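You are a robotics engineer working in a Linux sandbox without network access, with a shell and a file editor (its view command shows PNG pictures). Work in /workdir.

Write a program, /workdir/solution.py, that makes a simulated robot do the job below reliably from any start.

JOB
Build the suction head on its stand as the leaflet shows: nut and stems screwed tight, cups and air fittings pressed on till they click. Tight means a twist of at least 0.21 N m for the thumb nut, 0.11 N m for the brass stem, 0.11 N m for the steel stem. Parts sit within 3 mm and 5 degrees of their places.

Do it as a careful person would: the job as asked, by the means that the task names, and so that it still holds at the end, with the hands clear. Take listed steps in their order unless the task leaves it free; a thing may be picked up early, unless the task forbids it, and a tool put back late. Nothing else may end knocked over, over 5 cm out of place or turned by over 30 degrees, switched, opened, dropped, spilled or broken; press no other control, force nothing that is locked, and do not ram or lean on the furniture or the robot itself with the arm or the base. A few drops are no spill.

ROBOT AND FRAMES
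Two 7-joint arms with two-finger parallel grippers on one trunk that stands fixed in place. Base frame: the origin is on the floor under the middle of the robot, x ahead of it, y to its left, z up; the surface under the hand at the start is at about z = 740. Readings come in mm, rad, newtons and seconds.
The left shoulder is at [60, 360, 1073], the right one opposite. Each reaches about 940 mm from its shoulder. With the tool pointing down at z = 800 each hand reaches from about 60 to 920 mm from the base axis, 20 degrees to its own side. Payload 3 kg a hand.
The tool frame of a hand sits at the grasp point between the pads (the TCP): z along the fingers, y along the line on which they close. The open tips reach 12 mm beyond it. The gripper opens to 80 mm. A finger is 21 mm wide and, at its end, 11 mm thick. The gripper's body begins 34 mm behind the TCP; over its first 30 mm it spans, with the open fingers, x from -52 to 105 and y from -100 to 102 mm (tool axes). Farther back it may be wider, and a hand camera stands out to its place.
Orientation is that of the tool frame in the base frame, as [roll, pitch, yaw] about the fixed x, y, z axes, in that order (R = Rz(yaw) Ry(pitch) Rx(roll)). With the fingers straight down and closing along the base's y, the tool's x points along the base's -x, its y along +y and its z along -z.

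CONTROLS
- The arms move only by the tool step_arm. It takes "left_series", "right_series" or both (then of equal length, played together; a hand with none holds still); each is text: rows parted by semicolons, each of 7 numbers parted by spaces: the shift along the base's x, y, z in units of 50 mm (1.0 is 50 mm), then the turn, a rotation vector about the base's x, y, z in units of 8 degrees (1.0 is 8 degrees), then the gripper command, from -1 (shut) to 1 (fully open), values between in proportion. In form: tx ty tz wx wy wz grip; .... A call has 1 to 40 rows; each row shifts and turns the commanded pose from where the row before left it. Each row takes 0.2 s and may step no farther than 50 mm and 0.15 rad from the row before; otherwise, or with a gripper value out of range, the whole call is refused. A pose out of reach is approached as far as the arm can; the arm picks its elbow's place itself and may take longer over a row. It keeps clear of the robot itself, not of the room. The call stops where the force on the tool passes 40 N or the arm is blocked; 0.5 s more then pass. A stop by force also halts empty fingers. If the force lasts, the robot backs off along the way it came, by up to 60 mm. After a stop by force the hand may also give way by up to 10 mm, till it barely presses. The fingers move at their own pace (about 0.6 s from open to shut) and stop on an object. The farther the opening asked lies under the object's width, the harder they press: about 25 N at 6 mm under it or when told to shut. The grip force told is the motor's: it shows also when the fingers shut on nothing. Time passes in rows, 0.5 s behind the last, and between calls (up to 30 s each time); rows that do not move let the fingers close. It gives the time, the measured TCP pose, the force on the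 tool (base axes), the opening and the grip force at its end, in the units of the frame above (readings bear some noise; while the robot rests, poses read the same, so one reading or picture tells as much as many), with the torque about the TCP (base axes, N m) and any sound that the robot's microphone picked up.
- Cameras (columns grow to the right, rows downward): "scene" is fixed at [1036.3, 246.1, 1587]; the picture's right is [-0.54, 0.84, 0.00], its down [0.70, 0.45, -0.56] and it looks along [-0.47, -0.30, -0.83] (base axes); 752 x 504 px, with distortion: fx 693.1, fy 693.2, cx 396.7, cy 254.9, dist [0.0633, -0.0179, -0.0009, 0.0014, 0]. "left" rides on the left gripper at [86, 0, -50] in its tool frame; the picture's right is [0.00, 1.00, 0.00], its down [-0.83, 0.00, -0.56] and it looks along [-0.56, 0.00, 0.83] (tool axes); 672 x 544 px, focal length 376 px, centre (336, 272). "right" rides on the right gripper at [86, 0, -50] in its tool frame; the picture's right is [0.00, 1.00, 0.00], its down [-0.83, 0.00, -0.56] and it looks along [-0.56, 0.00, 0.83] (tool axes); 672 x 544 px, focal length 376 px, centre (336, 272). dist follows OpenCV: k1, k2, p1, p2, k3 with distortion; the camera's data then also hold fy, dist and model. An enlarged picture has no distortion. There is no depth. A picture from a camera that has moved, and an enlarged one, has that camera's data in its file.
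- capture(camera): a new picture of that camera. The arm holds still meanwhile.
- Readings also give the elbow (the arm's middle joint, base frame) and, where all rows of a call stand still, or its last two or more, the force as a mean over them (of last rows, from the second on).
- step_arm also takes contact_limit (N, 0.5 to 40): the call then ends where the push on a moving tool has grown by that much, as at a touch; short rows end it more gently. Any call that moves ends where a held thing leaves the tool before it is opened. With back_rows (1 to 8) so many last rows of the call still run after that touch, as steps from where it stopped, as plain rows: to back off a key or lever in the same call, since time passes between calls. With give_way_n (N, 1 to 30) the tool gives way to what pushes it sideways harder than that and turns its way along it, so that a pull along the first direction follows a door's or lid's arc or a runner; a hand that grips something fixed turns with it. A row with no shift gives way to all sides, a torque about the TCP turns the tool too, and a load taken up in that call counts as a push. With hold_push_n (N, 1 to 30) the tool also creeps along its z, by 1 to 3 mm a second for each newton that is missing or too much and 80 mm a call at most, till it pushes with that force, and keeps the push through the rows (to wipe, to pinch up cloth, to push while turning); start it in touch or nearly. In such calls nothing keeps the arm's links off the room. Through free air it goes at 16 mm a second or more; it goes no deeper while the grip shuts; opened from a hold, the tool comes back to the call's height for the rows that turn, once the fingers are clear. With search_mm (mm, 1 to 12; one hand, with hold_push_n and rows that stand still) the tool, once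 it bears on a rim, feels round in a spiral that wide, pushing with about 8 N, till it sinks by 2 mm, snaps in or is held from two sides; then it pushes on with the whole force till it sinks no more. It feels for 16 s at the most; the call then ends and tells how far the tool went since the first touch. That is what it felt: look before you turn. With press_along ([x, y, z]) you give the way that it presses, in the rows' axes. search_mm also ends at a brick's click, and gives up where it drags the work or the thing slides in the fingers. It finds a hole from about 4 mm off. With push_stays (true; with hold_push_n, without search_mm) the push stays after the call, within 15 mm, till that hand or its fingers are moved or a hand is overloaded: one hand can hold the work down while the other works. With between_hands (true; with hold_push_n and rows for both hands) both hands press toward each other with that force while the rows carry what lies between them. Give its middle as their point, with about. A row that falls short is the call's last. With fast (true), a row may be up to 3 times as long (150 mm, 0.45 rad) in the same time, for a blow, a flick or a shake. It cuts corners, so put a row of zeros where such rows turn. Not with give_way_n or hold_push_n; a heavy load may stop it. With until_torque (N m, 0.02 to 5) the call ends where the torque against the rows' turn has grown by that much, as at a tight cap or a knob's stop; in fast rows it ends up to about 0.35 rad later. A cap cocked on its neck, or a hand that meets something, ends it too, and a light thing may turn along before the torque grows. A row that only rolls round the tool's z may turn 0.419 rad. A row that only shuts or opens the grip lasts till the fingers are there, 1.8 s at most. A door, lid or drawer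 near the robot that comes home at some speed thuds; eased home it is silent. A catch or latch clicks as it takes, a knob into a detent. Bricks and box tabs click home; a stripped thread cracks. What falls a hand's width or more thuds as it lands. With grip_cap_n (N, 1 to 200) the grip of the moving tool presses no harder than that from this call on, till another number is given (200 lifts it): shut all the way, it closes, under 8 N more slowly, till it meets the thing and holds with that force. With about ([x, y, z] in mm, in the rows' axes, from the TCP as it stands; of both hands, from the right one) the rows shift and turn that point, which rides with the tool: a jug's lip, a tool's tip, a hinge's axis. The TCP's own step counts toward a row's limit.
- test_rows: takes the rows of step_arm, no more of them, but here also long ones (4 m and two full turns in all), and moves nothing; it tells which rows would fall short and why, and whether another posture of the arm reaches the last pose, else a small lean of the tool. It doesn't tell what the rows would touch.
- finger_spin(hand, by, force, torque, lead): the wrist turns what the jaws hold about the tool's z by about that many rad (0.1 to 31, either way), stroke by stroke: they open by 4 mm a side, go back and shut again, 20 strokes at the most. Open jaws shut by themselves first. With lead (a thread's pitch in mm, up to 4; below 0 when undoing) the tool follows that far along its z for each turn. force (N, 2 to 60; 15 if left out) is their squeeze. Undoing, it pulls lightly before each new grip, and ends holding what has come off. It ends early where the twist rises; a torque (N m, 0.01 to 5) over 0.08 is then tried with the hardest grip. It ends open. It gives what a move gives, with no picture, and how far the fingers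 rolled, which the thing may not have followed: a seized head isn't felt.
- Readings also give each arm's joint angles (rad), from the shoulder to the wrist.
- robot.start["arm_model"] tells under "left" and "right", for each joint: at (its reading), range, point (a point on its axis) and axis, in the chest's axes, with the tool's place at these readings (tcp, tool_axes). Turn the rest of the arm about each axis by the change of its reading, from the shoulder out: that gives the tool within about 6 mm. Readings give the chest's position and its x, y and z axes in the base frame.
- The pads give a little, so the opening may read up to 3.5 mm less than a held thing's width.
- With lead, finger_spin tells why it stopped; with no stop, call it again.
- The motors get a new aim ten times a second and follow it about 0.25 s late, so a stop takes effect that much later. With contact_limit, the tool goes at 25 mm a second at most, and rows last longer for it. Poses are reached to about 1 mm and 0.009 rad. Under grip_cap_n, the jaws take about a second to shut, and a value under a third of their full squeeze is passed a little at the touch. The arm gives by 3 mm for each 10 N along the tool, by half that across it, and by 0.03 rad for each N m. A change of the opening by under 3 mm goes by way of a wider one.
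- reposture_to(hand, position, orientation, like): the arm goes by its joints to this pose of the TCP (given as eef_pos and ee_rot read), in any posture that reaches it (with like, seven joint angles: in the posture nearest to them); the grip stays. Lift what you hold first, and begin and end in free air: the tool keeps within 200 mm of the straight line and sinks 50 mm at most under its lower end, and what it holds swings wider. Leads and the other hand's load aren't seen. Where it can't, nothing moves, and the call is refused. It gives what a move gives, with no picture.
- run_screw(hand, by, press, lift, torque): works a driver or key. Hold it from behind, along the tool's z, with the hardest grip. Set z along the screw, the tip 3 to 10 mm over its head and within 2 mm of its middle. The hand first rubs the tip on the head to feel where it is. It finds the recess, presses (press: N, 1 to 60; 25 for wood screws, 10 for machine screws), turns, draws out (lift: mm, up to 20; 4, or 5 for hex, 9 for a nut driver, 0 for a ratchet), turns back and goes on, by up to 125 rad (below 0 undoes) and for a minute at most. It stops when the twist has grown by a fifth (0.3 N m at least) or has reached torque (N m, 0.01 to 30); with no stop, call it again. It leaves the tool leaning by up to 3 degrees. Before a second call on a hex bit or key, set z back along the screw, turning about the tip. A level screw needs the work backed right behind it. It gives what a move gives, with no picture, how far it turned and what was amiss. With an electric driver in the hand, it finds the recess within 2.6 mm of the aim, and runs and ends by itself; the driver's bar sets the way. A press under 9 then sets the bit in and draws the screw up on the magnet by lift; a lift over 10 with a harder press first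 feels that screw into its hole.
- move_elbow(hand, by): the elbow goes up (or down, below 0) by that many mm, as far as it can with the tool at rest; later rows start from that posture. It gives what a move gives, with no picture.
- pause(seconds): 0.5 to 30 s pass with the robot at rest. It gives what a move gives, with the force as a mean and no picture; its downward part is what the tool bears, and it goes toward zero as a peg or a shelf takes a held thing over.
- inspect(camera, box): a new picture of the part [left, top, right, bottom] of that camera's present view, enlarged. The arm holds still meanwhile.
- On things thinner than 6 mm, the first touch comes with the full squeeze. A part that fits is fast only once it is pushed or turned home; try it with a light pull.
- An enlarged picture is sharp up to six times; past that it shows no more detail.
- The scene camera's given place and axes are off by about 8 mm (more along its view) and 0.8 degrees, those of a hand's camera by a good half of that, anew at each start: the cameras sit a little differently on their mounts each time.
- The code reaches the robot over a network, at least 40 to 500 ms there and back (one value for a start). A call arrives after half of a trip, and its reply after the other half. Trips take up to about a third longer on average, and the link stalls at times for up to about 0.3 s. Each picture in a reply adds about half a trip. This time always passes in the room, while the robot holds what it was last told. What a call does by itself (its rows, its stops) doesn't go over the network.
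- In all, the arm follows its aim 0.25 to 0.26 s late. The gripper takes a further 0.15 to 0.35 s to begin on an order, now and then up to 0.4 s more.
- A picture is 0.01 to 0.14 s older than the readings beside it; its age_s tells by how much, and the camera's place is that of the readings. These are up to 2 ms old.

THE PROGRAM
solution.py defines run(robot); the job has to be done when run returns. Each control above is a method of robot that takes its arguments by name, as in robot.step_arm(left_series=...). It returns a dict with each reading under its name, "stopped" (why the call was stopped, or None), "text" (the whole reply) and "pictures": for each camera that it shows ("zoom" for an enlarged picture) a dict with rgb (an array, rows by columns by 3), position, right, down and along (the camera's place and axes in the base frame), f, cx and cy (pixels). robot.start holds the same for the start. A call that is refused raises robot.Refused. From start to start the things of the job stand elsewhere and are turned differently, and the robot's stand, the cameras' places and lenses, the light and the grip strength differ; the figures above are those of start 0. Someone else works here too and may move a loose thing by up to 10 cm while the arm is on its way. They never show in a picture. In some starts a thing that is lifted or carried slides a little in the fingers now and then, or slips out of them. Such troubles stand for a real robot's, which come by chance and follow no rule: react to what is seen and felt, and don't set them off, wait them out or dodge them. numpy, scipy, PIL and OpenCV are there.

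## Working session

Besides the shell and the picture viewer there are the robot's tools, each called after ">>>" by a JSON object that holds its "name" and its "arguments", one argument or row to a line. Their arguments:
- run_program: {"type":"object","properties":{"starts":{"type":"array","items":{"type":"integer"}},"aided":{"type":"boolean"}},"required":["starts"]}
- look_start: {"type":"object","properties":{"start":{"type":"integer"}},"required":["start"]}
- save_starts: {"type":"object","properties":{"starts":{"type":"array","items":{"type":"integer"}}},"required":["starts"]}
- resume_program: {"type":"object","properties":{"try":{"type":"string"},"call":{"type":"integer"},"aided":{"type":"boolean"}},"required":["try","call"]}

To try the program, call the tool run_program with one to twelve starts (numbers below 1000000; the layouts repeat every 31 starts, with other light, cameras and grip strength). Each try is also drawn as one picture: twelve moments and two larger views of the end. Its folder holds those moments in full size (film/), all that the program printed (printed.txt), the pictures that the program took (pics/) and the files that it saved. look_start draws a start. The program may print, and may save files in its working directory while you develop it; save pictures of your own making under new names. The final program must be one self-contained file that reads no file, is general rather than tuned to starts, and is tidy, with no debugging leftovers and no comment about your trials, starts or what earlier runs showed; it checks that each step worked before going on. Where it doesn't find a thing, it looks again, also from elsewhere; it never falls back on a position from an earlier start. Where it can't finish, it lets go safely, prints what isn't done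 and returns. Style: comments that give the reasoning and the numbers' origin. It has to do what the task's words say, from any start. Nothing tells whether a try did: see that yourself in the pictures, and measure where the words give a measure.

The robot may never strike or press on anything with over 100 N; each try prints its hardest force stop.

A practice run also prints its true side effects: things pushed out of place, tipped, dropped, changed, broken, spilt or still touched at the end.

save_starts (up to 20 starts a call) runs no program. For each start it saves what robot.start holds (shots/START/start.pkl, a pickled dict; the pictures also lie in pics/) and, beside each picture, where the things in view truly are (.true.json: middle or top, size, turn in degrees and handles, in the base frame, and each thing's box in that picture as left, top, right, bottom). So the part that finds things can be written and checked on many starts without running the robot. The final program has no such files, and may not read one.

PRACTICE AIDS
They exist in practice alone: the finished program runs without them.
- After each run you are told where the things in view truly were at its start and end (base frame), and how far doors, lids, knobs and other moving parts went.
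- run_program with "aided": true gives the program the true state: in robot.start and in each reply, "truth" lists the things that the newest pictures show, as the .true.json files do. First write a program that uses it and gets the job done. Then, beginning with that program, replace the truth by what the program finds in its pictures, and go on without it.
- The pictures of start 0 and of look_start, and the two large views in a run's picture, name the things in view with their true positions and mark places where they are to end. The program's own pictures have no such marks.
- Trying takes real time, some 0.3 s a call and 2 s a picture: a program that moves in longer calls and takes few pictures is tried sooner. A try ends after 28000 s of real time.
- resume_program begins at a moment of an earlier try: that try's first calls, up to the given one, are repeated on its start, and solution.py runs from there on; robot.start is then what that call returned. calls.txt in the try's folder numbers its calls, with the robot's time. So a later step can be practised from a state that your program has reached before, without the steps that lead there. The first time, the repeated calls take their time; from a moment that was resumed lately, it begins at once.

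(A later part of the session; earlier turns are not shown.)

```bash
cd /workdir && cat src/40_arm.py src/50_space.py
```

```text
# ---------------------------------------------------------------------------
# An arm: what it can reach, and its controls in terms of poses.
# ---------------------------------------------------------------------------

POINTING_DOWN = np.diag([-1.0, 1.0, -1.0])


def tool_axes(yaw, lean=(0, 0, 0)):
    """Fingers down and turned by yaw (at 0 the camera is on the robot's side), then leant by a rotation vector."""
    return turn(lean) @ turn(UP * yaw) @ POINTING_DOWN


def pitched(yaw, pitch=0.0):
    """Fingers down, turned by yaw and tipped about the closing line; above 0 the camera's side rises."""
    return tool_axes(yaw) @ turn([0, pitch, 0])


def staring(point, distance, axes):
    """The tool's pose at which its camera has a point in the middle of the picture, so far away."""
    return Pose(point - axes @ LENS.out([0, 0, distance]), axes)


def yaw_and_lean(axes):
    lean = swing(-UP, axes[:, 2])
    return bearing((lean.T @ axes @ POINTING_DOWN)[:, 0]), turn_of(lean)


def line(start, end, step, long_way=False):
    """Poses from start to end, one for each row; a row may turn 0.15 rad (task sheet)."""
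    (yaw, lean), (end_yaw, end_lean) = yaw_and_lean(start.R), yaw_and_lean(end.R)
    spin = wrap(end_yaw - yaw)
    spin -= 2 * np.pi * np.sign(spin) * long_way
    count = max(1, int(np.ceil(max(length(end.p - start.p) / step, np.hypot(spin, length(end_lean - lean)) / 0.135))))
    return [Pose(start.p + (end.p - start.p) * share, tool_axes(yaw + spin * share, lean + (end_lean - lean) * share))
            for share in np.arange(1, count + 1) / count]


class Joints:
    """The arm's model from robot.start, to tell beforehand whether and how it reaches a pose."""

    # Straighter than this the elbow gains next to no reach, and the arm falls short.
    # A pose is only chosen with some bend to spare, as the elbow may drift on the way there.
    LEAST_BEND, SPARE_BEND = 0.6, 0.12

    def __init__(self, start, name):
        model = start["arm_model"][name]
        chest = Pose(start["chest position"], np.transpose(start["chest axes"]))
        self.at = np.array(model["at"])
        self.points, self.axes = chest.out(model["point"]), unit(np.array(model["axis"]) @ chest.R.T)
        self.tool = chest @ Pose(model["tcp"], Rotation.from_matrix(np.transpose(model["tool_axes"])).as_matrix())
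        self.low, self.high = np.array(model["range"]).T + [[0.08], [-0.08]]
        self.low[3] = self.LEAST_BEND
        self.shoulder = self.points[0]

    def forward(self, angles):
        """The tool's pose, and a point and the axis of each joint."""
        R, p, points, axes = np.eye(3), np.zeros(3), [], []
        for point, axis, angle in zip(self.points, self.axes, angles - self.at):
            points.append(R @ point + p)
            axes.append(R @ axis)
            R = R @ turn(axis * angle)
            p = points[-1] - R @ point
        return Pose(p, R) @ self.tool, np.array(points), np.array(axes)

    def solve(self, pose, angles=None):
        """Joint angles for a pose, with the elbow up, or None.
        From given angles it does as the robot does in one row: the least change, so the elbow drifts."""
        upright_elbow = angles is None
        low = self.low + self.SPARE_BEND * np.eye(7)[3] * upright_elbow
        if upright_elbow:
            angles = self.at.copy()
            swivel = bearing(pose.p - self.shoulder) - bearing(self.tool.p - self.shoulder)
            angles[0] += swivel * self.axes[0, 2]
            middle = (self.low[6] + self.high[6]) / 2
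            spin = yaw_and_lean(pose.R)[0] - yaw_and_lean(self.tool.R)[0] - swivel
            angles[6] = middle + wrap(angles[6] + spin * self.axes[6, 2] - middle)
        for _ in range(25):
            tool, points, axes = self.forward(angles)
            error = np.r_[pose.p - tool.p, 300 * cv2.Rodrigues(pose.R @ tool.R.T)[0].ravel()]
            if length(error) < 1.0:
                return angles
            slopes = np.r_[np.cross(axes, tool.p - points).T, 300 * axes.T]
            inverse = slopes.T @ np.linalg.inv(slopes @ slopes.T + 100 * np.eye(6))
            lift = -0.1 * angles[2] * np.eye(7)[2] * upright_elbow
            step = inverse @ (error - slopes @ lift) + lift
            angles = np.clip(angles + step * min(1, 0.5 / np.abs(step).max()), low, self.high)
        return None

    def body(self, angles):
        """Balls (centres and radii) that cover the arm from the elbow on, and then the hand."""
        tool, points, axes = self.forward(angles)
        wrist, back, across = points[4], axes[4] * np.sign(axes[4] @ (points[3] - points[4])), axes[5]
        arm = [(wrist + back * along, 66) for along in (0, 80, 160, 240, 320, 384)]
        arm += [(wrist + back * along + across * aside * side, radius) for side in (-1, 1)
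                for along, aside, radius in ((0, 100, 57), (70, 85, 52), (140, 50, 55))]
        arm += [(points[3] + axes[3] * side, 66) for side in (-60, 60)] + [(points[2], 66)]
        arm += [(tool.out([0, 0, z]), 52) for z in (-200, -250)]
        hand = [(tool.out(centre), 60) for centre in ([0, -65, -85], [0, 65, -85], [0, 0, -20], [65, 0, -75], [0, 0, -140])]
        return np.array([ball[0] for ball in arm + hand]), np.array([ball[1] for ball in arm + hand]), len(arm)

    @staticmethod
    def wound_up(angles):
        """The upper arm points backward, or the forearm is within 0.4 rad of its end: few ways lead on from there."""
        return max(abs(angles[0]), abs(angles[2])) > 1.8 or abs(angles[4]) > 2.45

    def may_reach(self, pose):
        """A quick first test: the wrist's distance from the shoulder (719 mm with the arm straight)."""
        flange = pose.out([0, 0, -207]) - self.shoulder
        along = flange @ pose.axis
        return np.hypot(along, length(flange - along * pose.axis) - 88) < 715


class Arm:
    def __init__(self, robot, name):
        self.robot, self.name = robot, name
        self.joints, self.camera = Joints(robot.start, name), Camera()
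        self.side = np.sign(self.joints.shoulder[1])
        self.order = 80.0  # the opening asked for
        # The part in the hand, where and by which plan it was taken, and its pose in the tool frame: then, and now.
        self.load = self.origin = self.plan = self.taken = self.hold = None
        self.hover = None  # while the hand is among things: the place in free air that it came from
        self.handled = None  # the part that it gripped last, to which sounds are put down
        self.failures = 0  # how often it has found no way since it last put a part in place
        self.scatter = np.zeros(3)  # how far the tool has come to rest from where it was told to
        self.read(robot.start)

    def read(self, reply):
        self.pose = Pose(reply[self.name + "_eef_pos"],
                         Rotation.from_euler("xyz", reply[self.name + "_ee_rot"]).as_matrix())
        self.width = reply[self.name + "_gripper_width"]
        self.angles = np.array(reply[self.name + "_joint angles"])
        self.force = np.array(reply.get(self.name + "_mean force", reply[self.name + "_contact_force"]))
        self.moment = np.array(reply[self.name + "_moment"])
        self.stopped, self.text = reply["stopped"], reply["text"]
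        if self.load:
            self.load.pose = self.pose @ self.hold

    def ask(self, control, **arguments):
        try:
            reply = getattr(self.robot, control)(**arguments)
        except self.robot.Refused as refusal:
            raise Setback(f"{control} was refused: {refusal}") from refusal
        # A part snaps as it takes hold, and pops as it comes loose again.
        sounds = re.findall("snap|click|pop", "".join(re.findall("heard:.*", reply["text"])))
        if sounds and self.handled:
            self.handled.clicked = sounds[-1] != "pop"
        return reply

    def call(self, control, **arguments):
        self.read(self.ask(control, **arguments))
        self.scatter = np.zeros(3)
        if self.load and ("left the tool" in (self.stopped or "") or self.width < 3):
            part = self.load
            self.read(self.ask("pause", seconds=1.0))
            if self.width < 3:
                self.load = None
                part.forget()
                self.grip(10)
            raise Setback(f"the {part.name} has slipped")
        return not self.stopped

    def follow(self, poses, **options):
        """Steps through the poses, counted from where the tool is. False if it was stopped on the way."""
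        rows = [[*((b.p - a.p) / 50), *(np.degrees(turn_of(b.R @ a.R.T)) / 8), self.order / 40 - 1]
                for a, b in zip([self.pose] + poses, poses)]
        aim = poses[-1].p - self.scatter
        for first in range(0, len(rows), 40):
            series = "; ".join(" ".join(f"{value:.5f}" for value in row) for row in rows[first:first + 40])
            if not self.call("step_arm", **{self.name + "_series": series}, **options):
                return False
        # Each move ends up to 1 mm off (task sheet), anew each time, while the next one's rows count from the aim.
        # That is known only from earlier readings, so this one corrects it by a third.
        if length(self.pose.p - aim) < 2 and "hold_push_n" not in options:
            self.scatter = (self.pose.p - aim) * 2 / 3
        return True

    def move(self, pose, step=30, **options):
        return self.follow(line(self.pose, pose, step), **options)

    def rest(self, rows=2, **options):
        return self.follow([self.pose] * rows, **options)

    def lower(self, pose, height, step, **options):
        """The last bit, as true as can be: across and then straight down, to so high over a pose.
        The tool isn't turned any more; with a load, it is the load's foot that is brought there."""
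        foot = self.hold.p if self.load else np.zeros(3)
        off = pose.out(foot) - self.pose.out(foot) + self.scatter
        over = self.pose.shifted(off * [1, 1, 0])
        return self.follow([over] + line(over, self.pose.shifted(off).raised(height), step), **options)

    def unroll(self):
        """Turns the tool about the vertical till the wrist is in the middle of its range."""
        roll = ((self.joints.low[6] + self.joints.high[6]) / 2 - self.angles[6]) * self.joints.axes[6, 2]
        rows = int(abs(roll) / 0.14) + 1
        self.follow([self.pose.turned(UP * roll * row / rows) for row in range(1, rows + 1)], contact_limit=10)

    def grip(self, width, most=200):
        """The squeeze is capped at so many N; 200 lifts the cap (task sheet)."""
        self.order = float(np.clip(width, 0, 80))
        self.rest(1, grip_cap_n=most)

    def view(self, point=None, size=None):
        """A picture: all of it, or enlarged to so many mm round a point."""
        if point is None:
            return self.as_view(self.ask("capture", camera=self.name)["pictures"][self.name])
        whole = self.robot.start["pictures"][self.name]
        frame = np.array(whole["rgb"].shape[1::-1])
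        local = (self.pose @ LENS @ self.camera.error).into(point)
        # Past six times an enlarged picture shows no more (task sheet).
        half = frame / 2 * np.clip(size * whole["f"] / local[2] / frame[1], 1 / 6, 0.98)
        centre = np.clip(local[:2] / local[2] * whole["f"] + [whole["cx"], whole["cy"]], half, frame - half)
        return self.as_view(self.enlarged(np.r_[centre - half, centre + half]))

    def enlarged(self, corners):
        return self.ask("inspect", camera=self.name, box=[int(v) for v in corners])["pictures"]["zoom"]

    def panorama(self):
        """The whole view with twice the detail, put together from its four quarters."""
        height, width = np.array(self.robot.start["pictures"][self.name]["rgb"].shape[:2]) // 2
        return self.as_view(mosaic([[self.enlarged([x, y, x + width, y + height]) for x in (0, width)] for y in (0, height)]))

    def as_view(self, picture):
        view = View(picture, self.camera, fingers(self.pose, self.width))
        self.camera.compare(view.told, (self.pose @ LENS).p)
        return view


# ---------------------------------------------------------------------------
# Free space: how near a pose comes to things, and ways from one pose to another.
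# ---------------------------------------------------------------------------

class Space:
    """What one arm has to keep clear of, as it is known now."""

    FAR = 30.0  # gaps are told up to this width
    LOW = 78.0  # this height clears any loose part (64 mm at most), also one that isn't where it was seen
    TRAVEL_GAP = 20.0  # over half a row's step, so that nothing is passed through between two rows

    def __init__(self, bench, arm, things=None, around=None):
        """The other arm counts as at home: it is sent there before this one moves."""
        self.arm, self.table, self.leaflet, self.stand = arm, bench.table, bench.leaflet, bench.stand
        self.cloud = np.concatenate([thing.cloud for thing in things or bench.things()])
        self.tops = np.concatenate([thing.cloud[::3] for thing in things or bench.things() if thing is not bench.leaflet])
        if around is not None:
            self.cloud = self.cloud[np.linalg.norm(self.cloud[:, :2] - around[:2], axis=1) < 230]
        other = bench.other(arm)
        balls, radii, _ = other.joints.body(other.joints.solve(bench.home(other)))
        # The robot lets no arm come nearer than 120 mm to the other's shoulder.
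        self.balls, self.radii = np.r_[balls, [other.joints.shoulder]], np.r_[radii, 120]

    def hand_gap(self, tool, width, most=FAR):
        hand = Hand(width)
        return min(hand.lowest(tool) - self.table, hand.gap(tool, self.cloud, most))

    def thing_gap(self, thing):
        return min(self.FAR, thing.gap(self.cloud), thing.cloud[:, 2].min() - self.table)

    def arm_gap(self, angles):
        centres, radii, count = self.arm.joints.body(angles)
        apart = np.linalg.norm(centres[:, None] - self.balls, axis=2) - radii[:, None] - self.radii
        wall = WALL - self.stand.pose.into(centres)[:, 1] - radii
        gaps = [apart.min(), wall.min()]
        for centre, radius, leaflet in zip(centres[:count], radii, self.leaflet.distance(centres[:count])):
            gaps += [leaflet - radius, centre[2] - radius - self.table]
            if centre[2] - radius < self.table + 170:  # the finished head is 143 mm high
                gaps.append(np.linalg.norm(self.tops - centre, axis=1).min() - radius)
        return min(gaps)

    def arm_room(self, tool):
        """How far the arm keeps from the wall, the things on the bench and the other arm; below 0 if out of reach."""
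        angles = self.arm.joints.solve(tool) if self.arm.joints.may_reach(tool) else None
        if angles is None:
            return -1.0
        # A forearm that has to turn by more than a right angle tends to wind the arm up; that counts as little room.
        return min(self.arm_gap(angles), 9.0 if abs(angles[4]) > 1.6 else np.inf)

    def reaches(self, tool):
        return self.arm_room(tool) > 8

    def gap(self, tool):
        """For the hand as it is now, with its load."""
        gap = self.hand_gap(tool, max(self.arm.width, self.arm.order))
        return min(gap, self.thing_gap(Thing(self.arm.load.shape, tool @ self.arm.hold))) if self.arm.load else gap

    def allows(self, poses, onward=None):
        """Straight above its two ends a way may pass close to things. The elbow drifts along it,
        and has to end so that the arm has room at the onward pose too."""
        ends = [(end, min(6, self.gap(end) - 1)) for end in (self.arm.pose, poses[-1])]
        angles = self.arm.angles
        arm_gap = min(5, self.arm_gap(angles) - 1)
        for pose in poses:
            angles = self.arm.joints.solve(pose, angles)
            need = min(gap + 0.3 * length((pose.p - end.p)[:2]) + 40 * length(turn_of(pose.R @ end.R.T)) for end, gap in ends)
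            if angles is None or self.arm_gap(angles) < arm_gap or self.gap(pose) < min(need, self.TRAVEL_GAP):
                return False
        if Joints.wound_up(angles) and not Joints.wound_up(self.arm.angles):
            return False
        angles = self.arm.joints.solve(onward, angles) if onward else angles
        return not onward or angles is not None and self.arm_gap(angles) > 6

    def lowest(self, tool):
        """Height of the lowest point of the hand and its load above the table."""
        load = [(tool @ self.arm.hold).out(self.arm.load.shape.cloud)[:, 2].min()] if self.arm.load else []
        return min([Hand(self.arm.width).lowest(tool)] + load) - self.table

    def sagging(self, poses):
        """A load that slips should not fall far, so its way is let down wherever there is room."""
        poses, heights = [self.arm.pose] + poses, []
        for pose in poses:
            least = max(end.p[2] - 0.7 * length((end.p - pose.p)[:2]) for end in (poses[0], poses[-1]))
            while pose.p[2] - 10 > least and self.lowest(pose) - 10 > self.LOW and self.gap(pose.raised(-10)) > self.TRAVEL_GAP + 5:
                pose = pose.raised(-10)
            heights.append(pose.p[2])
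        # Rising by 30 mm, a row that goes 36 mm across stays under the 50 mm allowed.
        rows = np.arange(len(poses))
        heights = (np.array(heights) - 30 * np.abs(rows - rows[:, None])).max(1)
        sagging = [pose.raised(min(0.0, height - pose.p[2])) for pose, height in zip(poses, heights)][1:]
        return sagging if self.allows(sagging) else poses[1:]

    def route(self, goal, onward=None, step=36):
        """Up, across and down, as low as may be."""
        start = self.arm.pose
        for height in (0, self.LOW, 130, 175, 230, 300, 360):
            if height == 0 and length(goal.p[:2] - start.p[:2]) > 30:
                continue
            a, b = (end.raised(max(0.0, height - self.lowest(end))) for end in (start, goal))
            # The last choice is by a place in front of the shoulder, where the wrist is free to turn.
            detour = Pose([520, 130 * self.arm.side, max(a.p[2], b.p[2])], tool_axes(-0.6 * self.arm.side))
            for corners, long_way in (([a, b], False), ([a, b], True), ([a, detour, b], False)):
                legs = zip([start] + corners, corners + [goal])
                poses = [pose for c, d in legs if c is not d and (length(c.p - d.p) > 0.1 or c.R.tolist() != d.R.tolist())
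                         for pose in line(c, d, step, long_way and c is a and d is b)]
                if self.allows(poses or [goal], onward):
                    return self.sagging(poses) if poses and self.arm.load else poses
        return None
```

```bash
cd /workdir && cat dev/lg.sh dev/tx.sh dev/chk.sh; cat dev/harness.py; grep -n "SETBACK" runs/044_start{237,246,187,216}/printed.txt
```

```text
#!/bin/bash
# lg.sh run [pattern]
grep '^\[' /workdir/runs/$1/log.txt | grep -v CHECKP | grep -E "${2:-.}" | sed -E 's/ cpu=[0-9]+//; s/ +/ /g' | sed -E "s/\(([-0-9.]+)\)/\1/g" | cut -c1-${W:-170}
#!/bin/bash
# tx.sh run from to [side]
python3 - "$@" <<'P'
import sys,re
run,a,b=sys.argv[1],int(sys.argv[2]),int(sys.argv[3])
for blk in ('\n'+open(f'/workdir/runs/{run}/texts.txt').read()).split('\n#')[1:]:
    L=blk.strip().split('\n');n=int(L[0].split()[0])
    if a<=n<=b:
        side='right' if 'right' in L[0] else 'left';o='left' if side=='right' else 'right'
        print('#'+re.sub(r"'\w+_series': '([^']*)'",lambda m:'rows '+(m.group(1).split('...')[-1] if '...' in m.group(1) else m.group(1).replace('0.00000','0')),L[0]),' | '.join(l.replace(side+'_','').replace('; the commanded pose','~').split('~')[0] for l in L[1:] if not l.startswith((o+'_','chest',o+' joints',side+' joints')) and not any(k in l for k in('elbow:','joint angles','_moment:' if len(sys.argv)<5 else 'zz'))))
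P
#!/bin/bash
# chk.sh batch: sounds and setbacks of each try
for r in /workdir/runs/$1_start*; do echo "== $(basename $r): $(grep -c . $r/calls.txt) calls; $(grep -o 'heard:.*' $r/texts.txt | sed 's/heard: //' | cut -c1-28 | tr '\n' '|')"; grep "SETBACK\|CRASH" $r/log.txt | sed -E 's/ t=[0-9]+ cpu=[0-9]+//; s/SETBACK //' | cut -c1-70 | head -${2:-8} | tr '\n' ';'; echo; done

import pickle,time,os,glob
np.set_printoptions(precision=2,suppress=True,linewidth=200)
LOG=open('log.txt','w',buffering=1)
def note(*w):
    LOG.write(f'[{Spy.calls} t={Spy.t:.0f} cpu={time.process_time():.0f}] '+' '.join(f'{x:.3f}' if isinstance(x,(float,np.floating)) else str(x) for x in w).replace('np.float64','').replace('array','')+'\n')
class Spy:
    calls=0;t=0;truth=None
    def __init__(s,r,start=None): s.r=r;s.start=start or r.start;s.Refused=r.Refused;s.all=open('texts.txt','w',buffering=1)
    def __getattr__(s,n):
        def f(**k):
            if Spy.calls>760: raise KeyError('dev limit')
            r=getattr(s.r,n)(**k);Spy.calls+=1;Spy.t=r.get('time_s',Spy.t)
            if 'truth' in r: Spy.truth=r['truth']
            s.all.write(f'#{Spy.calls} {n} '+str({a:(b if len(str(b))<90 else str(b)[:60]+'...x%d'%(str(b).count(';')+1)) for a,b in k.items()})+'\n'+(r['text'] if 'pictures' not in r or not r['pictures'] else '')+'\n')
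            for l in r['text'].split('\n'):
                if l.startswith(('sound','heard','hardest','microph')) or 'leant' in l or 'thud' in l or 'crack' in l: note('  >>',l) if l!=getattr(Spy,'last',0) else 0;Spy.last=l
            return r
        return f
def P2(p): return p and (p.p,p.R)
def P1(p): return p and Pose(*p)
def checkpoint(job,label):
    if job.bench.stand is None: return
    b=job.bench
    d=dict(start=b.arms[0].robot.start,calls=Spy.calls,table=b.table,swing=b.swing,fix=[P2(t.pose) for t in(b.stand,b.tray,b.leaflet)],mat=b.mat.astype('f2'),bare=np.packbits(b.bare),parts=[(P2(p.pose),p.done,p.examined,p.last_place) for p in b.parts],
      more=[(p.clicked,p.misses) for p in b.parts],blocked=[P2(t) for t in b.blocked],amore=[(a.hover,P2(a.origin)) for a in b.arms],
      arms=[(P2(a.camera.error),a.camera.cast,a.camera.shift,a.order,a.load and b.parts.index(a.load),P2(a.hold),P2(a.taken),a.camera.known,a is b.working,P2(a.pose),a.angles,a.width,
      a.plan and ({k:(P2(v) if isinstance(v,Pose) else v) for k,v in vars(a.plan.grip).items()},tuple(a.plan.take),tuple(a.plan.leave),P2(a.plan.goal))) for a in b.arms])
    d['start']={k:({c:{x:(np.zeros(y.shape,'u1')[:,:,:0] if x=='rgb' else y) for x,y in q.items()} for c,q in v.items()} if k=='pictures' else v) for k,v in d['start'].items()}
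    pickle.dump(d,open(f'state_{Spy.calls}.pkl','wb'));note('CHECKPOINT',label)
def restore(robot,path,offline=False):
    d=pickle.load(open(path,'rb'));Spy.calls=d['calls']
    job=Job(Spy(robot,d['start']));b=job.bench;b.table=d['table'];b.swing=d.get('swing',0.);b.mat=d['mat'].astype('f4');b.bare=np.unpackbits(d['bare'])[:b.mat.size].reshape(b.mat.shape)>0
    b.stand,b.tray,b.leaflet=[Thing(s,P1(p)) for s,p in zip((STAND,TRAY,LEAFLET),d['fix'])]
    for p,(q,p.done,p.examined,p.last_place) in zip(b.parts,d['parts']): p.pose=P1(q)
    for p,(p.clicked,m) in zip(b.parts,d.get('more',[])): p.misses=[x if isinstance(x,tuple) else (x,0.) for x in m]
    b.blocked=[P1(t) for t in d.get('blocked',[])]
    for a,(a.hover,o) in zip(b.arms,d.get('amore',[])): a.origin=P1(o)
    for a,(e,a.camera.cast,a.camera.shift,a.order,load,hold,taken,a.camera.known,w,pose,a.angles,a.width,pl) in zip(b.arms,d['arms']):
        a.camera.shift=np.r_[a.camera.shift,0][:4];a.handled=None if load is None else b.parts[load];a.camera.error=P1(e);a.load=None if load is None else b.parts[load];a.hold=P1(hold);a.taken=P1(taken);a.pose=P1(pose)
        if pl and len(pl)==4:
            g=Grip.__new__(Grip);g.__dict__.update(pl[0]);g.local=P1(g.local);a.plan=Plan(a,g,Stance(*pl[1]),Stance(*pl[2]),P1(pl[3]))
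        if w: b.working=a
    if not offline:
        r=robot.start if 'left_eef_pos' in robot.start else b.arms[0].robot.pause(seconds=.5)
        for a in b.arms: a.read(r)
    return job
real_run=run
def run(robot):
    import traceback
    try: real_run(Spy(robot))
    except Exception: note('CRASH',traceback.format_exc());print('CRASH',traceback.format_exc()[-300:])
```

```bash
cd /workdir && cat src/60_grips.py
```

```text
# ---------------------------------------------------------------------------
# Choosing a grip that is free both where the part is and where it is to go.
# ---------------------------------------------------------------------------

HOVER = 50.0  # so far above a grip the camera has the part near the middle of its picture


class Grip:
    """The tool's pose on a part that has spin 0, and the width between the pads."""

    def __init__(self, local, width, cost, along=0.0, thin=False):
        self.local, self.width, self.cost, self.along, self.thin = local, width, cost, along, thin
        self.endwise = abs(local.R[2, 1]) > 0.5

    def tool(self, pose, spin):
        return pose @ upright([self.along, 0, 0], spin) @ self.local

    def suits(self, part):
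        """The pads meet the part before anything else of the hand does, and cover enough of it."""
        points = self.tool(Pose(), np.pi / 2 * (part.shape is FLANGE)).into(part.shape.cloud)
        touching = np.abs(np.abs(points[:, 1]) - self.width / 2) < 1.0
        held = points[touching & under_pads(points, 2.5), 1]
        return held.min(initial=0) < 0 < held.max(initial=0) and Hand(self.width + 4).gap(Pose(), points, 5) > 1

    def depth(self, part):
        """How far inside the pads' outline they meet the part."""
        plumb = [self.along, self.width / 2 - 1.2, 0] + UP * np.arange(0, 20, 0.2)[:, None]
        x, _, z = self.tool(Pose(), 0).into(plumb[part.shape.distance(plumb) < 0]).T
        return np.minimum(10.5 - np.abs(x), 12 - z).max()


def under_pads(points, margin):
    return (np.abs(points[:, 0]) < 10.5 - margin) & (points[:, 2] > -5.5 + margin) & (points[:, 2] < 12 - margin)


def band_grip(band, pitch, offset, cost):
    """The pads on one of a part's bands, the hand tipped about the closing line and set off to one side."""
    along, lowest, width = band
    tool, heights = Pose([offset, 0, 0], pitched(0, pitch)), np.arange(-20, 20, 0.1)
    tool = tool.raised(lowest - heights[under_pads(tool.into(heights[:, None] * UP), 0)].min(initial=20))
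    if abs(pitch) < 1.2:
        # A tipped finger's corner must stay above what the part stands on.
        tool = tool.raised(max(0.0, 1.3 - Hand(0).lowest(tool, fingers_only=True)))
    return Grip(tool, width, cost, along, 0 < lowest < 2)


@functools.lru_cache(None)
def band_grips(part, pitches, offsets=(0, 3, -3, 6, -6, 8, -8, 9.5, -9.5, 11, -11)):
    """Cheapest first. Tipped with the camera's side up, the hand has more room and a steeper view than the other way."""
    grips = [band_grip(band, pitch, offset, 0.5 * rank + 2.5 * abs(pitch) + 0.3 * (pitch < 0) + 0.12 * abs(offset))
             for (rank, band), pitch, offset in itertools.product(enumerate(part.bands), pitches, offsets)
             if (band[1] < 0) == (abs(pitch) > np.pi / 2)]
    # A thin part that the pads meet with their last 2 mm slips out; 5 mm hold it safely.
    grips = [grip for grip in grips if grip.suits(part) and not (grip.thin and grip.depth(part) < 2.5)]
    for grip in grips:
        grip.cost += 0.8 * max(0.0, 5 - grip.depth(part)) if grip.thin else 0.0
    return sorted(grips, key=lambda grip: grip.cost)


@functools.lru_cache(None)
def end_grips(part):
    """A lying part between its two ends, for where there is no room beside it."""
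    height = part.shape.cloud[:, 2].max()
    grips = [Grip(Pose([above, aside, height / 2], [[0, 0, -1], [-side, 0, 0], [0, side, 0]]), height, 3 + 0.12 * (above + abs(aside)))
             for above, aside, side in itertools.product((0, 3, 5, 7, 9), (0, 4, -4, 8, -8), (1, -1))]
    return sorted((grip for grip in grips if grip.suits(part)), key=lambda grip: grip.cost)


def mounting_grips(part):
    """What is screwed on has to lie along the tool's z. Between the cups only a hand tipped far over has room."""
    if part.twist:
        return band_grips(part, (0,), (0,))
    grips = band_grips(part, (0, 0.15, -0.15, 0.3, -0.3, 0.45) + (0.85, 0.95, 1.05, 1.15, 1.25) * (part.shape is FITTING))
    # A finger that came down on the tool arm would keep a fitting from going home.
    return [grip for grip in grips if part.shape is not FITTING or Hand(0).lowest(grip.local, True) > part.entry + 2.5]


def moving_grips(part):
    """To set a lying part up, the hand is tipped one way as it takes it and the other way as it sets it down."""
    if part.pose.tilt < 0.5:
        return band_grips(part, (0, 0.15, -0.15, 0.3, -0.3, 0.45, -0.45, 0.6, 0.75, 0.9))
    grips = band_grips(part, tuple(side * pitch for pitch in np.arange(0.3, 2.9, 0.05) for side in (1, -1)))
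    return grips + end_grips(part) if part.pose.lying else grips


# The hand at one end of a plan: turned by spin about the part's axis, and opened so far. The way is the shift
# from there to free air: it goes up, and then perhaps out to the side.
Stance = collections.namedtuple("Stance", "cost spin opening way")


class Plan:
    """Which arm takes a part with which grip, and how it stands at the part and at the goal."""

    def __init__(self, arm, grip, take, leave, goal, skew=0.0):
        self.arm, self.grip, self.take, self.leave, self.goal, self.skew = arm, grip, take, leave, goal, skew
        self.cost = grip.cost + take.cost + leave.cost

    def turned(self, pose):
        """The part's pose at a goal: it is turned about its axis by what the two stances differ."""
        return pose @ upright([0, 0, 0], self.leave.spin - self.take.spin)


def shifts_along(way):
    """The gap to what a part stands on is left aside by counting from 4 mm up."""
    up, out = way * UP, way * [1, 1, 0]
    return [UP * height for height in (4, 15, 28) if height < way[2]] \
        + [up + out * share for share in ((0, 0.15, 0.3, 0.6, 1) if out.any() else (0,))]


class Planner:
    SPINS = np.arange(24) * np.pi / 12

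    def __init__(self, bench, part, things=None):
        self.bench, self.part = bench, part
        self.things = [thing for thing in things or bench.things() if thing is not part]
        # The same questions come up again and again.
        self.space, self.room, self.best_stance = map(functools.lru_cache(None), (self.space, self.room, self.best_stance))
        # Where there is no room to grip a lying rod square, the fingers may turn it as they shut. A disc would turn away.
        skews = (0.3, -0.3, 0.5, -0.5) if part.pose.lying and part.shape in (BRASS_STEM, STEEL_STEM, FITTING) else ()
        self.skews = {part.pose: 0.0} | {part.skewed(skew): skew for skew in skews}
        self.screens = [thing for thing in self.things if thing.gap(part.cloud[::9]) < 70]

    def spins(self, grip, pose):
        """The tool arm is gripped across; a part that doesn't stand is gripped with the closing line level."""
        if self.part.shape is ARM:
            return [0.0, np.pi]
        if abs(np.sin(pose.tilt)) < 0.25:
            return [] if grip.endwise else self.SPINS
        return bearing(pose.R[2]) + np.array([0, 0.3, -0.3, 0.6, -0.6] if grip.endwise else [0, np.pi])

    def space(self, arm, pose):
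        return Space(self.bench, arm, self.things, pose.p)

    def ways(self, tool):
        """With their prices: straight up; or, for a hand tipped by over 45 degrees, just off the seat and then back."""
        yield 0.0, UP * max(HOVER, self.part.entry + 15)
        if tool.axis[2] > -0.7:
            yield 1.0, UP * (self.part.entry + 4) - 70 * unit(tool.axis * [1, 1, 0])

    def room(self, grip, pose, spin):
        """The stance with the most room for the hand and the part on their way; None where there is none."""
        space, tool, skew, found = self.space(self.bench.working, pose), grip.tool(pose, spin), self.skews.get(pose), []
        cloud = self.part.cloud if skew else pose.out(self.part.shape.cloud)
        for play, price in ((14, 0.6), (22, 0.3), (32, 0)) if skew else ((4, 1.5), (7, 0.6), (14, 0)):
            opening = min(grip.width + play, 80)
            if space.hand_gap(tool, opening, 2) < 1.0:
                break
            for toll, way in self.ways(tool):
                shifts = shifts_along(way)
                gap = min(space.hand_gap(tool.shifted(shift), opening, 6) for shift in shifts)
                own = min(Hand(opening).gap(tool.shifted(shift), cloud, 3.5) for shift in [0 * UP] + shifts[:3])
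                if gap > 1.2 and own > 1.5 and all(Thing(self.part.shape, pose.shifted(shift)).gap(space.cloud) > -1
                                                   for shift in shifts if shift[2] > self.part.entry + 3):
                    found.append(Stance(price + toll + 0.4 * max(0, 5 - min(gap, own + 2)), spin, opening, way))
                    break
        best = min(found, key=lambda stance: stance.cost, default=None)
        if best and skew is not None:
            # Before it is taken, the part is to be seen from the way's end.
            seen = in_sight(cloud[::len(cloud) // 20], (tool.shifted(best.way) @ LENS).p, self.screens).mean()
            best = best._replace(cost=best.cost + 4 * max(0.0, 0.8 - seen))
        return best

    def best_stance(self, arm, grip, pose, spins=None):
        """The best way for this arm to have the part there, at one of the spins or at any; None if there is none."""
        choices, best = [], None
        for spin in spins or self.spins(grip, pose):
            tool = grip.tool(pose, spin)
            if tool.axis[2] < -0.3 and arm.joints.may_reach(tool) and not self.bench.has_failed(tool):
                # The middle of the wrist's range lies 0.78 rad to the inside of the arm's direction.
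                aside = wrap(yaw_and_lean(tool.R)[0] - bearing(tool.p - arm.joints.shoulder) + 0.78 * arm.side)
                # The camera is best on the side of the tool arm's hub.
                blind = self.part.shape is ARM and abs(wrap(spin)) > 1
                choices.append((0.06 * aside ** 2 + 0.5 * (1 + tool.axis[2]) + 0.3 * blind, spin, tool))
        for cost, spin, tool in sorted(choices, key=lambda choice: choice[0]):
            space = self.space(arm, pose)
            stance = None if best and cost >= best.cost - 0.05 else self.room(grip, pose, spin)
            if stance and (not best or cost + stance.cost < best.cost):
                # The elbow may drift, so an arm that passes within 35 mm of things costs more.
                room = space.arm_room(tool)
                cost += stance.cost + 0.04 * max(0.0, 35 - room)
                if room > 8 and (not best or cost < best.cost) and space.reaches(tool.shifted(stance.way).raised(30)):
                    best = stance._replace(cost=cost)
        return best

    def clears_table(self, grip, pose):
        """A quick first test, which holds for any place on the table."""
        tools = (grip.tool(pose, spin) for spin in self.spins(grip, pose)[:5])
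        return any(tool.axis[2] < -0.3 and Hand(grip.width + 4).lowest(tool) > self.bench.table + 1 for tool in tools)

    def clearing(self, grips, start, goals):
        return [grip for grip in grips if goals and self.clears_table(grip, start) and self.clears_table(grip, goals[0][1])]

    def leading_on(self, places, grips, goals):
        """Those of the places from which the part can be brought on to one of the goals."""
        grips = self.clearing(grips, places[0][1], goals) if places else []
        return [(cost, place) for cost, place in places if grips and self.plan_from(place, grips, goals)]

    def can_hold(self, grips, pose, dearest=np.inf):
        stances = (self.best_stance(arm, grip, pose) for grip in grips for arm in self.bench.arms)
        return any(stance and stance.cost < dearest for stance in stances)

    def leave(self, arm, grip, spin, goals, dearest=np.inf):
        """The cheapest of the goals for a part held like that, as (stance, goal); None if there is none."""
        best = None
        for cost, goal in goals:
            if cost < dearest - 0.2:
                # With holes to line up, the turn at the goal follows from the turn at the start.
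                keyed = self.part.period and goal.tilt < 0.01
                stance = self.best_stance(arm, grip, goal, tuple(spin + np.arange(0, 6.2, self.part.period)) if keyed else None)
                if stance and cost + stance.cost < dearest:
                    dearest = cost + stance.cost
                    best = (stance._replace(cost=dearest), goal)
        return best

    def plan(self, grips, goals):
        """The cheapest plan to bring the part to one of the goals, given as (cost, pose); None if there is none."""
        grips = self.clearing(grips, self.part.pose, goals)
        for start, skew in self.skews.items() if grips else ():
            free = not skew or Thing(self.part.shape, start.raised(3)).gap(self.space(self.bench.working, start).cloud) > 0
            plan = self.plan_from(start, grips, goals) if free else None
            if plan:
                return plan
        return None

    def plan_from(self, start, grips, goals):
        best, least = None, min(cost for cost, _ in goals)
        for grip, arm in itertools.product(grips, self.bench.arms):
            toll = self.bench.toll(arm)
            spare = best.cost - grip.cost - toll if best else np.inf
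            # A single goal is the seat. There is least room there, so it is tried first.
            if spare < least + 0.3 or len(goals) == 1 and not self.part.period and not self.leave(arm, grip, 0, goals, spare):
                continue
            for spins in [(spin,) for spin in self.spins(grip, start)] if self.part.period else [None]:
                take = spare > least + 0.3 and self.best_stance(arm, grip, start, spins)
                leave = take and self.leave(arm, grip, take.spin, goals, spare - take.cost)
                if leave:
                    best = Plan(arm, grip, take._replace(cost=take.cost + toll), *leave, self.skews.get(start, 0.0))
                    spare = best.cost - grip.cost - toll
        return best


    # Where no grip is free, the shut fingers push the part over the mat to where one is.

    def pushed(self, point, push):
        """Where the part gets. Pushed off its middle, it turns too: its friction is spread over its whole face."""
        points = self.part.pose.out(self.part.shape.points)
        centre, spread = points.mean(0), points[:, :2].var(0).sum()
        lever = np.cross(point - centre, unit(push))[2]
        share = spread / (spread + lever ** 2)
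        return self.part.pose.turned(UP * share * length(push) * lever / spread, centre).shifted(push * share)

    def pusher(self, point, push):
        """An arm, and its pose 5 mm short of the part with the tips 3 mm over the table; None where there is no room."""
        hand, cloud = Hand(0), self.part.cloud
        for pitch, spin, arm in itertools.product((0, 0.3, -0.3, 0.6), np.arange(4) * np.pi / 2, sorted(self.bench.arms, key=self.bench.toll)):
            tool, space = Pose(point, pitched(bearing(push) + spin, pitch)), self.space(arm, self.part.pose)
            tool = tool.raised(cloud[:, 2].min() + 3 - hand.lowest(tool))
            while min(hand.gap(tool.raised(height), cloud, 6) for height in (0, 15, 30)) < 5:
                tool = tool.shifted(-unit(push))
            shifts = shifts_along(UP * HOVER) + [push * share for share in np.linspace(0, 1, 7)]
            if not self.bench.has_failed(tool) and all(space.hand_gap(tool.shifted(shift), 0, 3) > 2 for shift in shifts) \
                    and all(space.reaches(tool.shifted(shift)) for shift in (0 * UP, push, UP * 80)):
                return arm, tool
        return None

    def shove(self):
        """The shortest push after which the part can be gripped, as (arm, tool, push, goal); None if there is none."""
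        part, cloud = self.part, self.space(self.bench.working, self.part.pose).cloud
        centre, gap = part.pose.out(part.shape.points.mean(0)), min(5, part.gap(cloud) - 0.5)
        lines, alone = [(centre, level(angle)) for angle in self.SPINS], Planner(self.bench, part, self.bench.fixed())
        if part.shape is ARM:
            lines = [(centre + part.pose.R[:, 0] * along, part.pose.R[:, 1] * side) for along in (0, -30, -55, 30, 60) for side in (1, -1)]
        for distance, (point, way) in itertools.product((30, 45, 60, 80), lines):
            poses = [self.pushed(point, way * distance * share) for share in (0.2, 0.4, 0.6, 0.8, 1)]
            if all(Thing(part.shape, pose).gap(cloud) > gap for pose in poses) and self.bench.mat[Chart.cells(poses[-1].p)] > 25:
                pusher = self.pusher(point, way * (distance + 5))
                if pusher and alone.can_hold(moving_grips(part), poses[-2], 3.5):
                    return *pusher, way * (distance + 5), poses[-1]
        return None
```

```bash
cd /workdir && for r in 237 246 187 216; do echo == $r; grep -n "SETBACK" runs/044_start$r/log.txt | cut -c1-140; done
```

```text
== 237
63:[114 t=204 cpu=50] SETBACK the tool arm has slid in the fingers
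66:[118 t=214 cpu=56] SETBACK there is no free way for the right hand
69:[121 t=222 cpu=62] SETBACK there is no free way for the right hand
72:[124 t=230 cpu=67] SETBACK there is no free way for the right hand
75:[127 t=237 cpu=71] SETBACK there is no free way for the right hand
193:[344 t=1058 cpu=127] SETBACK the outer air fitting has slipped
218:[394 t=1156 cpu=146] SETBACK the inner air fitting isn't where it should be
229:[411 t=1190 cpu=150] SETBACK the inner air fitting has come loose again
== 246
32:[69 t=155 cpu=48] SETBACK the tool flange isn't where it should be
63:[116 t=260 cpu=64] SETBACK the left hand is caught
64:[117 t=262 cpu=64] SETBACK the left hand is caught
74:[127 t=303 cpu=80] SETBACK the black cup isn't where it should be
115:[198 t=505 cpu=138] SETBACK the fingers didn't close on the tool arm as they should
140:[243 t=586 cpu=147] SETBACK the washer has slid in the fingers
141:[246 t=594 cpu=147] SETBACK the washer has slipped
== 187
51:[80 t=181 cpu=45] SETBACK the hand met something beside the brass stem
== 216
38:[57 t=168 cpu=28] SETBACK the tool flange doesn't go in
44:[67 t=190 cpu=30] SETBACK the hand met something beside the tool flange
128:[244 t=686 cpu=59] SETBACK the hand met something beside the brass stem
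```

```bash
cd /workdir && dev/lg.sh 044_start237 | sed -n 45,75p; echo; dev/lg.sh 044_start237 | awk -F'[[ ]' '$2>=325 && $2<=440'
```

```text
[96 t=183] width 47.300 48.478 [ 0.13 0.11 -1.13] 200
[98 t=185] hold arm [ 0.25 0.77 -0.25] [-0.04 6.76 -3.64] 0.870 0 0 47.300
[103 t=192] stud [-0. -0.22 0.5 ] -0.000 0.971
[105 t=194] hold arm [-0.29 -0.01 0.74] [ 0.09 24.02 -0.04] 0.932 0 0 47.300
[107 t=197] dip [-0.24 -0.07 27.81] [0.16 0.05 0.21] False
[108 t=197] hold arm [-0.71 0.01 2.9 ] [ 0.55 81.29 -0.28] 0.925 0 0 47.300
[110 t=201] dip [-0.66 0.16 28.14] [ 0.43 -0.07 0.39] False
[111 t=201] hold arm [-0.78 0.01 2.77] [ 0.94 79.01 -0.51] 0.879 0 0 47.300
[113 t=204] dip [-0.1 -0.27 27.53] [ 0.04 0.24 -0.04] False
[114 t=204] hold arm [-0.7 -0.01 3.63] [ 0.72 96.07 -0.42] 0.861 0 0 47.400
[114 t=204] SETBACK the tool arm has slid in the fingers
[116 t=208] elbow [ 0.66 0.8 -0.18 1.38 0.36 1.44 0.36] True None
[118 t=214] unwound [ 0.37 0.33 0.07 1.5 -0.22 1.87 -0.35] [ 567.9 -176.3 1109.7] None
[118 t=214] SETBACK there is no free way for the right hand
[119 t=218] elbow [ 0.37 0.32 0.07 1.51 -0.22 1.87 -0.35] True None
[121 t=222] unwound [ 0.35 0.31 0.06 1.52 -0.24 1.85 -0.39] [ 574.9 -198.5 1110.2] None
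[121 t=222] SETBACK there is no free way for the right hand
[122 t=227] elbow [ 0.35 0.31 0.06 1.52 -0.24 1.85 -0.39] True None
[124 t=230] unwound [ 0.35 0.31 0.06 1.52 -0.23 1.85 -0.39] [ 574.9 -198.5 1109.7] None
[124 t=230] SETBACK there is no free way for the right hand
[125 t=234] elbow [ 0.35 0.31 0.06 1.52 -0.23 1.85 -0.39] True None
[127 t=237] unwound [ 0.35 0.31 0.06 1.52 -0.24 1.85 -0.39] [ 574.8 -198.6 1110.1] None
[127 t=237] SETBACK there is no free way for the right hand
[130 t=247] put down tool arm [ 0.72 -0.39 -0.49] [ 0.3 -0.3 0. ] True
[134 t=251] sight tool arm [-0.93 -0.03 -0. ] -0.001 0.949 0.620
[134 t=251] plan tool arm ('right', 3.19, ([ 0., 0., -1.]), 67, ([ 0. , 0. , 13.3]), (59.181000000000004, ([ 0., 0., 50.])), (59.181000000000004, ([ 0., 0., 50.])))
[137 t=259] sight tool arm [-0.98 0.05 0. ] 0.002 0.822 0.541
[140 t=266] width 44.700 45.181 [-0.2 0.1 -1.09] 200
[142 t=268] hold arm [-0.04 -0.96 -0.72] [ 1.38 -7.73 3.43] 0.960 0 0 44.700
[144 t=278] elbow [ 0.22 0.54 0.42 1.94 -0.33 0.73 -2.32] False None
[148 t=281] stud [-0.27 -0.14 -1.33] 0.005 0.718

[325 t=1008] width 13.100 13.600 [ 0.09 0.18 -0.53] 200
[327 t=1011] hold inner air fitting 0.000 [ 0. -0. -0.2] -0.000 0.804 0.486 13.100
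[330 t=1017] head [ 0.2 -0.33 0. ] 0.003 0.009 0.951
[331 t=1017] hold inner air fitting 0.000 [ 0. 0. -0.01] 0.000 0.774 0.499 13.100
[333 t=1023] lower inner air fitting [-0.29 0.46 -0.38] [-0.1 0.2 0. ] True
[335 t=1026] plan outer air fitting ('right', 7.93, ([-0.87, 0. , -0.5 ]), 0, ([ 6. , 0. , 27.6]), (27.6, ([ 0., 0., 50.])), (17.6, ([-1.06, 69.99, 12. ])))
[338 t=1047] sight outer air fitting [0.62 0.75 0. ] -0.000 0.869 0.151
[341 t=1052] width 12.800 13.600 [-0.1 -0.23 0.51] 200
[344 t=1058] SETBACK the outer air fitting has slipped
[350 t=1068] elbow [ 0.21 0.32 0.51 2.02 -0.35 0.95 -0.8 ] False None
[352 t=1072] search outer air fitting 0.425 [509.08 37.94 750.72] 0.000
[352 t=1072] plan outer air fitting ('right', 7.53, ([-0.87, 0. , -0.5 ]), 0, ([ 6. , 0. , 27.6]), (27.6, ([ 0., 0., 50.])), (17.6, ([-1.06, 69.99, 12. ])))
[353 t=1085] elbow [ 0.19 0.41 0.55 1.96 -0.42 0.73 -2.44] False None
[355 t=1089] sight outer air fitting [0.69 0.19 0. ] -0.000 0.904 0.179
[358 t=1094] width 13.000 13.600 [-0.27 -0.33 0.28] 200
[362 t=1099] head [ 0.56 -0.24 0. ] 0.009 0.006 0.941
[364 t=1104] lower outer air fitting [0.32 0.39 6.22] [-0.6 -0.6 0. ] True
[365 t=1106] search [-0.58 0.19 -0.48] [-1.52 -0.51 4.6 ] stopped in row 5 (right hand): it sank and bears again, or is held from two sides; the commanded pose is now the
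[370 t=1116] head [ 0.38 0.96 -0. ] 0.006 0.038 0.855
[373 t=1122] centred [-0.08 0.17 -0.29] [-0.13 -0.11 0.15] 22.100
[378 t=1127] head [-0.02 1.26 0. ] 0.038 0.007 0.834
[381 t=1133] centred [-0.28 -0.56 0.21] [-0.07 0.2 0.27] 22.300
[386 t=1138] head [0.23 1.14 0. ] 0.007 0.005 0.955
[392 t=1147] at seat? black cup [-0.17 0. -1.22] -0.000 0.773 0.615
[392 t=1147] at seat? orange cup [-0.1 0. -0.75] -0.000 0.810 0.609
[392 t=1147] at seat? inner air fitting [-0.12 -0.65 0.18] -0.000 0.671 0.462
[392 t=1147] at seat? outer air fitting [-1.03 0.95 -1.01] -0.000 0.675 0.470
[394 t=1156] sight inner air fitting [-6. -6. 0.] 0.000 0.000 0.000
[394 t=1156] SETBACK the inner air fitting isn't where it should be
[400 t=1164] at seat? inner air fitting [-0.09 -0.02 -0.13] -0.000 0.856 0.654
[402 t=1173] sight inner air fitting [-0.1 -0.38 0. ] 0.000 0.957 0.581
[405 t=1179] width 13.000 13.600 [0.03 0.37 0.03] 200
[406 t=1180] lower inner air fitting [ 0. 0. -0.13] [0.3 0.1 0.3] True
[407 t=1182] press 12 [-0.21 -0.11 -0.13] [-3.91 -3.02 11.37] 13.000 None False
[408 t=1183] press 20 [ 0.12 0.16 -0.54] [-6.67 -4.54 18.58] 13.000 None False
[409 t=1185] press 30 [ 1.72 1.23 -6.15] [-6.32 -4.28 24.65] 13.200 None False
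[410 t=1187] >> heard: pop
[411 t=1190] SETBACK the inner air fitting has come loose again
[417 t=1199] at seat? inner air fitting [0.2 0.12 0.89] 0.000 0.779 0.629
[419 t=1208] sight inner air fitting [ 0.11 -0.24 0. ] 0.000 0.949 0.584
[422 t=1213] width 13.100 13.600 [0.73 0.29 0.62] 200
[423 t=1215] >> heard: snap
[423 t=1215] lower inner air fitting [-0.3 0.1 -0.41] [ 0. -0.3 -0.3] True
[428 t=1221] head [0.24 1.1 0. ] 0.005 0.006 0.967
[434 t=1230] at seat? black cup [-0.03 0.17 -0.92] -0.000 0.818 0.619
[434 t=1230] at seat? orange cup [ 0.05 0.14 -0.63] 0.000 0.788 0.634
[434 t=1230] at seat? inner air fitting [-0.08 -0.64 0.69] -0.000 0.671 0.474
[434 t=1230] at seat? outer air fitting [-0.7 0.71 0.21] -0.000 0.685 0.499
```

```bash
cd /workdir && dev/lg.sh 044_start246 | awk -F'[[ ]' '$2>=95 && $2<=130'; dev/tx.sh 044_start246 108 120 | cut -c1-420
```

```text
[97 t=224] width 51.000 51.800 [ 0.49 0.43 -0.75] 200
[99 t=228] hold spacer 0.000 [-0. -0. 0.26] -0.015 0.886 0.505 51.000
[99 t=228] hold spacer -1.500 [-0. 0. 0.31] -0.011 0.875 0.507 51.000
[102 t=232] head [-0.18 -0.07 -0. ] -0.000 -0.000 0.982
[103 t=232] hold spacer 0.000 [-0. -0. -0.02] -0.003 0.790 0.514 51.000
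[103 t=232] hold spacer -1.500 [-0. -0. 0.03] -0.001 0.784 0.518 51.000
[105 t=240] lower spacer [ 0.36 -0.16 0.18] [ 0.6 -0.1 -0.4] True
[109 t=245] head [-0.31 -0.14 -0. ] -0.000 -0.000 0.910
[110 t=245] sight spacer [ 0.19 -0.53 -0. ] -0.008 0.879 0.401
[110 t=245] aside brass stem 8 ('left', 1.02, ([ 0., 0., -1.]), ([ 0. , 0. , 31.5]), ([376. , 4. , 739.63]), 0.0, 0.0, (35.6, ([ 0., 0., 50.])))
[112 t=252] sight brass stem [-0.4 0.36 -0. ] 0.000 0.848 0.481
[115 t=259] width 20.900 21.600 [ 1.72 1.18 -0.1 ] 200
[116 t=260] SETBACK the left hand is caught
[117 t=262] SETBACK the left hand is caught
[121 t=274] put down brass stem [ 0.1 0.16 -0.33] [ 0.5 0.5 -0.7] True
[124 t=278] sight brass stem [ 0.21 0.88 -0. ] 0.000 0.816 0.489
[124 t=278] aside black cup 24 None
[124 t=278] aside black cup 24 None
[124 t=278] aside black cup 11 None
[124 t=278] aside black cup 24 None
[124 t=278] aside black cup 24 ('right', 7.82, ([-0.91, 0. , 0.42]), ([3. , 0. , 7.1]), ([ 472.01, -191.25, 754.35]), 1.49, 0.0, (42.6, ([ 0., 0., 50.])))
[127 t=303] sight black cup [ 1.55 -1.76 -0. ] 0.022 0.389 0.406
[127 t=303] SETBACK the black cup isn't where it should be
#108 inspect {'camera': 'left', 'box': [173, 223, 496, 485]} 
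#109 capture {'camera': 'left'} 
#110 inspect {'camera': 'left', 'box': [217, 226, 452, 416]} 
#111 step_arm {rows x17} time_s: 252.3 | eef_pos: [495.0, 24.8, 829.9] | ee_rot: [-3.138, -0.002, -1.045] | contact_force: [0.0, -0.3, -0.4] | gripper_width: 35.9 | finger_force: 0.1
#112 inspect {'camera': 'left', 'box': [179, 183, 487, 433]} 
#113 step_arm {rows x6, 'contact_limit': 6} time_s: 255.7 | eef_pos: [494.8, 26.5, 785.6] | ee_rot: [3.138, 0.0, -1.046] | contact_force: [0.3, 0.2, 0.3] | gripper_width: 35.9 | finger_force: 0.0
#114 step_arm {rows x4, 'contact_limit': 3} time_s: 257.2 | eef_pos: [494.9, 26.5, 780.5] | ee_rot: [3.138, 0.0, -1.046] | contact_force: [0.3, -0.8, -0.2] | gripper_width: 35.9 | finger_force: 0.0
#115 step_arm {rows 0 0 0 0 0 0 -1.00000, 'grip_cap_n': 200} time_s: 258.6 | eef_pos: [496.4, 27.3, 780.6] | ee_rot: [3.14, -0.002, -1.046] | contact_force: [4.4, 0.8, -0.2] | mean force: [1.84, 0.75, -0.21] | gripper_width: 20.9 | finger_force: 27.1
#116 step_arm {rows x6, 'contact_limit': 15} time_s: 260.4 | eef_pos: [496.3, 26.5, 797.8] | ee_rot: [3.14, -0.005, -1.047] | contact_force: [3.3, 0.1, 1.2] | gripper_width: 20.9 | finger_force: 27.1 | stopped in row 3 (left hand): the force on the tool changed by as much as was asked
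#117 step_arm {rows .x4, 'contact_limit': 15} time_s: 261.8 | eef_pos: [496.1, 26.9, 805.8] | ee_rot: [3.141, -0.003, -1.052] | contact_force: [5.7, 0.3, 0.1] | gripper_width: 20.7 | finger_force: 26.6 | stopped in row 2 (left hand): the force on the tool changed by as much as was asked
#118 step_arm {rows .x4, 'contact_limit': 15} time_s: 263.8 | eef_pos: [492.9, 26.1, 830.4] | ee_rot: [3.14, -0.002, -1.049] | contact_force: [0.7, 0.2, -0.4] | gripper_width: 20.8 | finger_force: 26.8
#119 step_arm {rows x23} time_s: 269.5 | eef_pos: [553.6, -59.5, 820.0] | ee_rot: [-3.142, 0.0, 1.569] | contact_force: [1.0, -0.7, -0.8] | gripper_width: 20.8 | finger_force: 26.6
#120 step_arm {rows x6, 'contact_limit': 6} time_s: 272.3 | eef_pos: [551.8, -61.4, 776.9] | ee_rot: [-3.142, 0.002, 1.578] | contact_force: [0.1, -0.9, -1.7] | gripper_width: 20.8 | finger_force: 26.7
```

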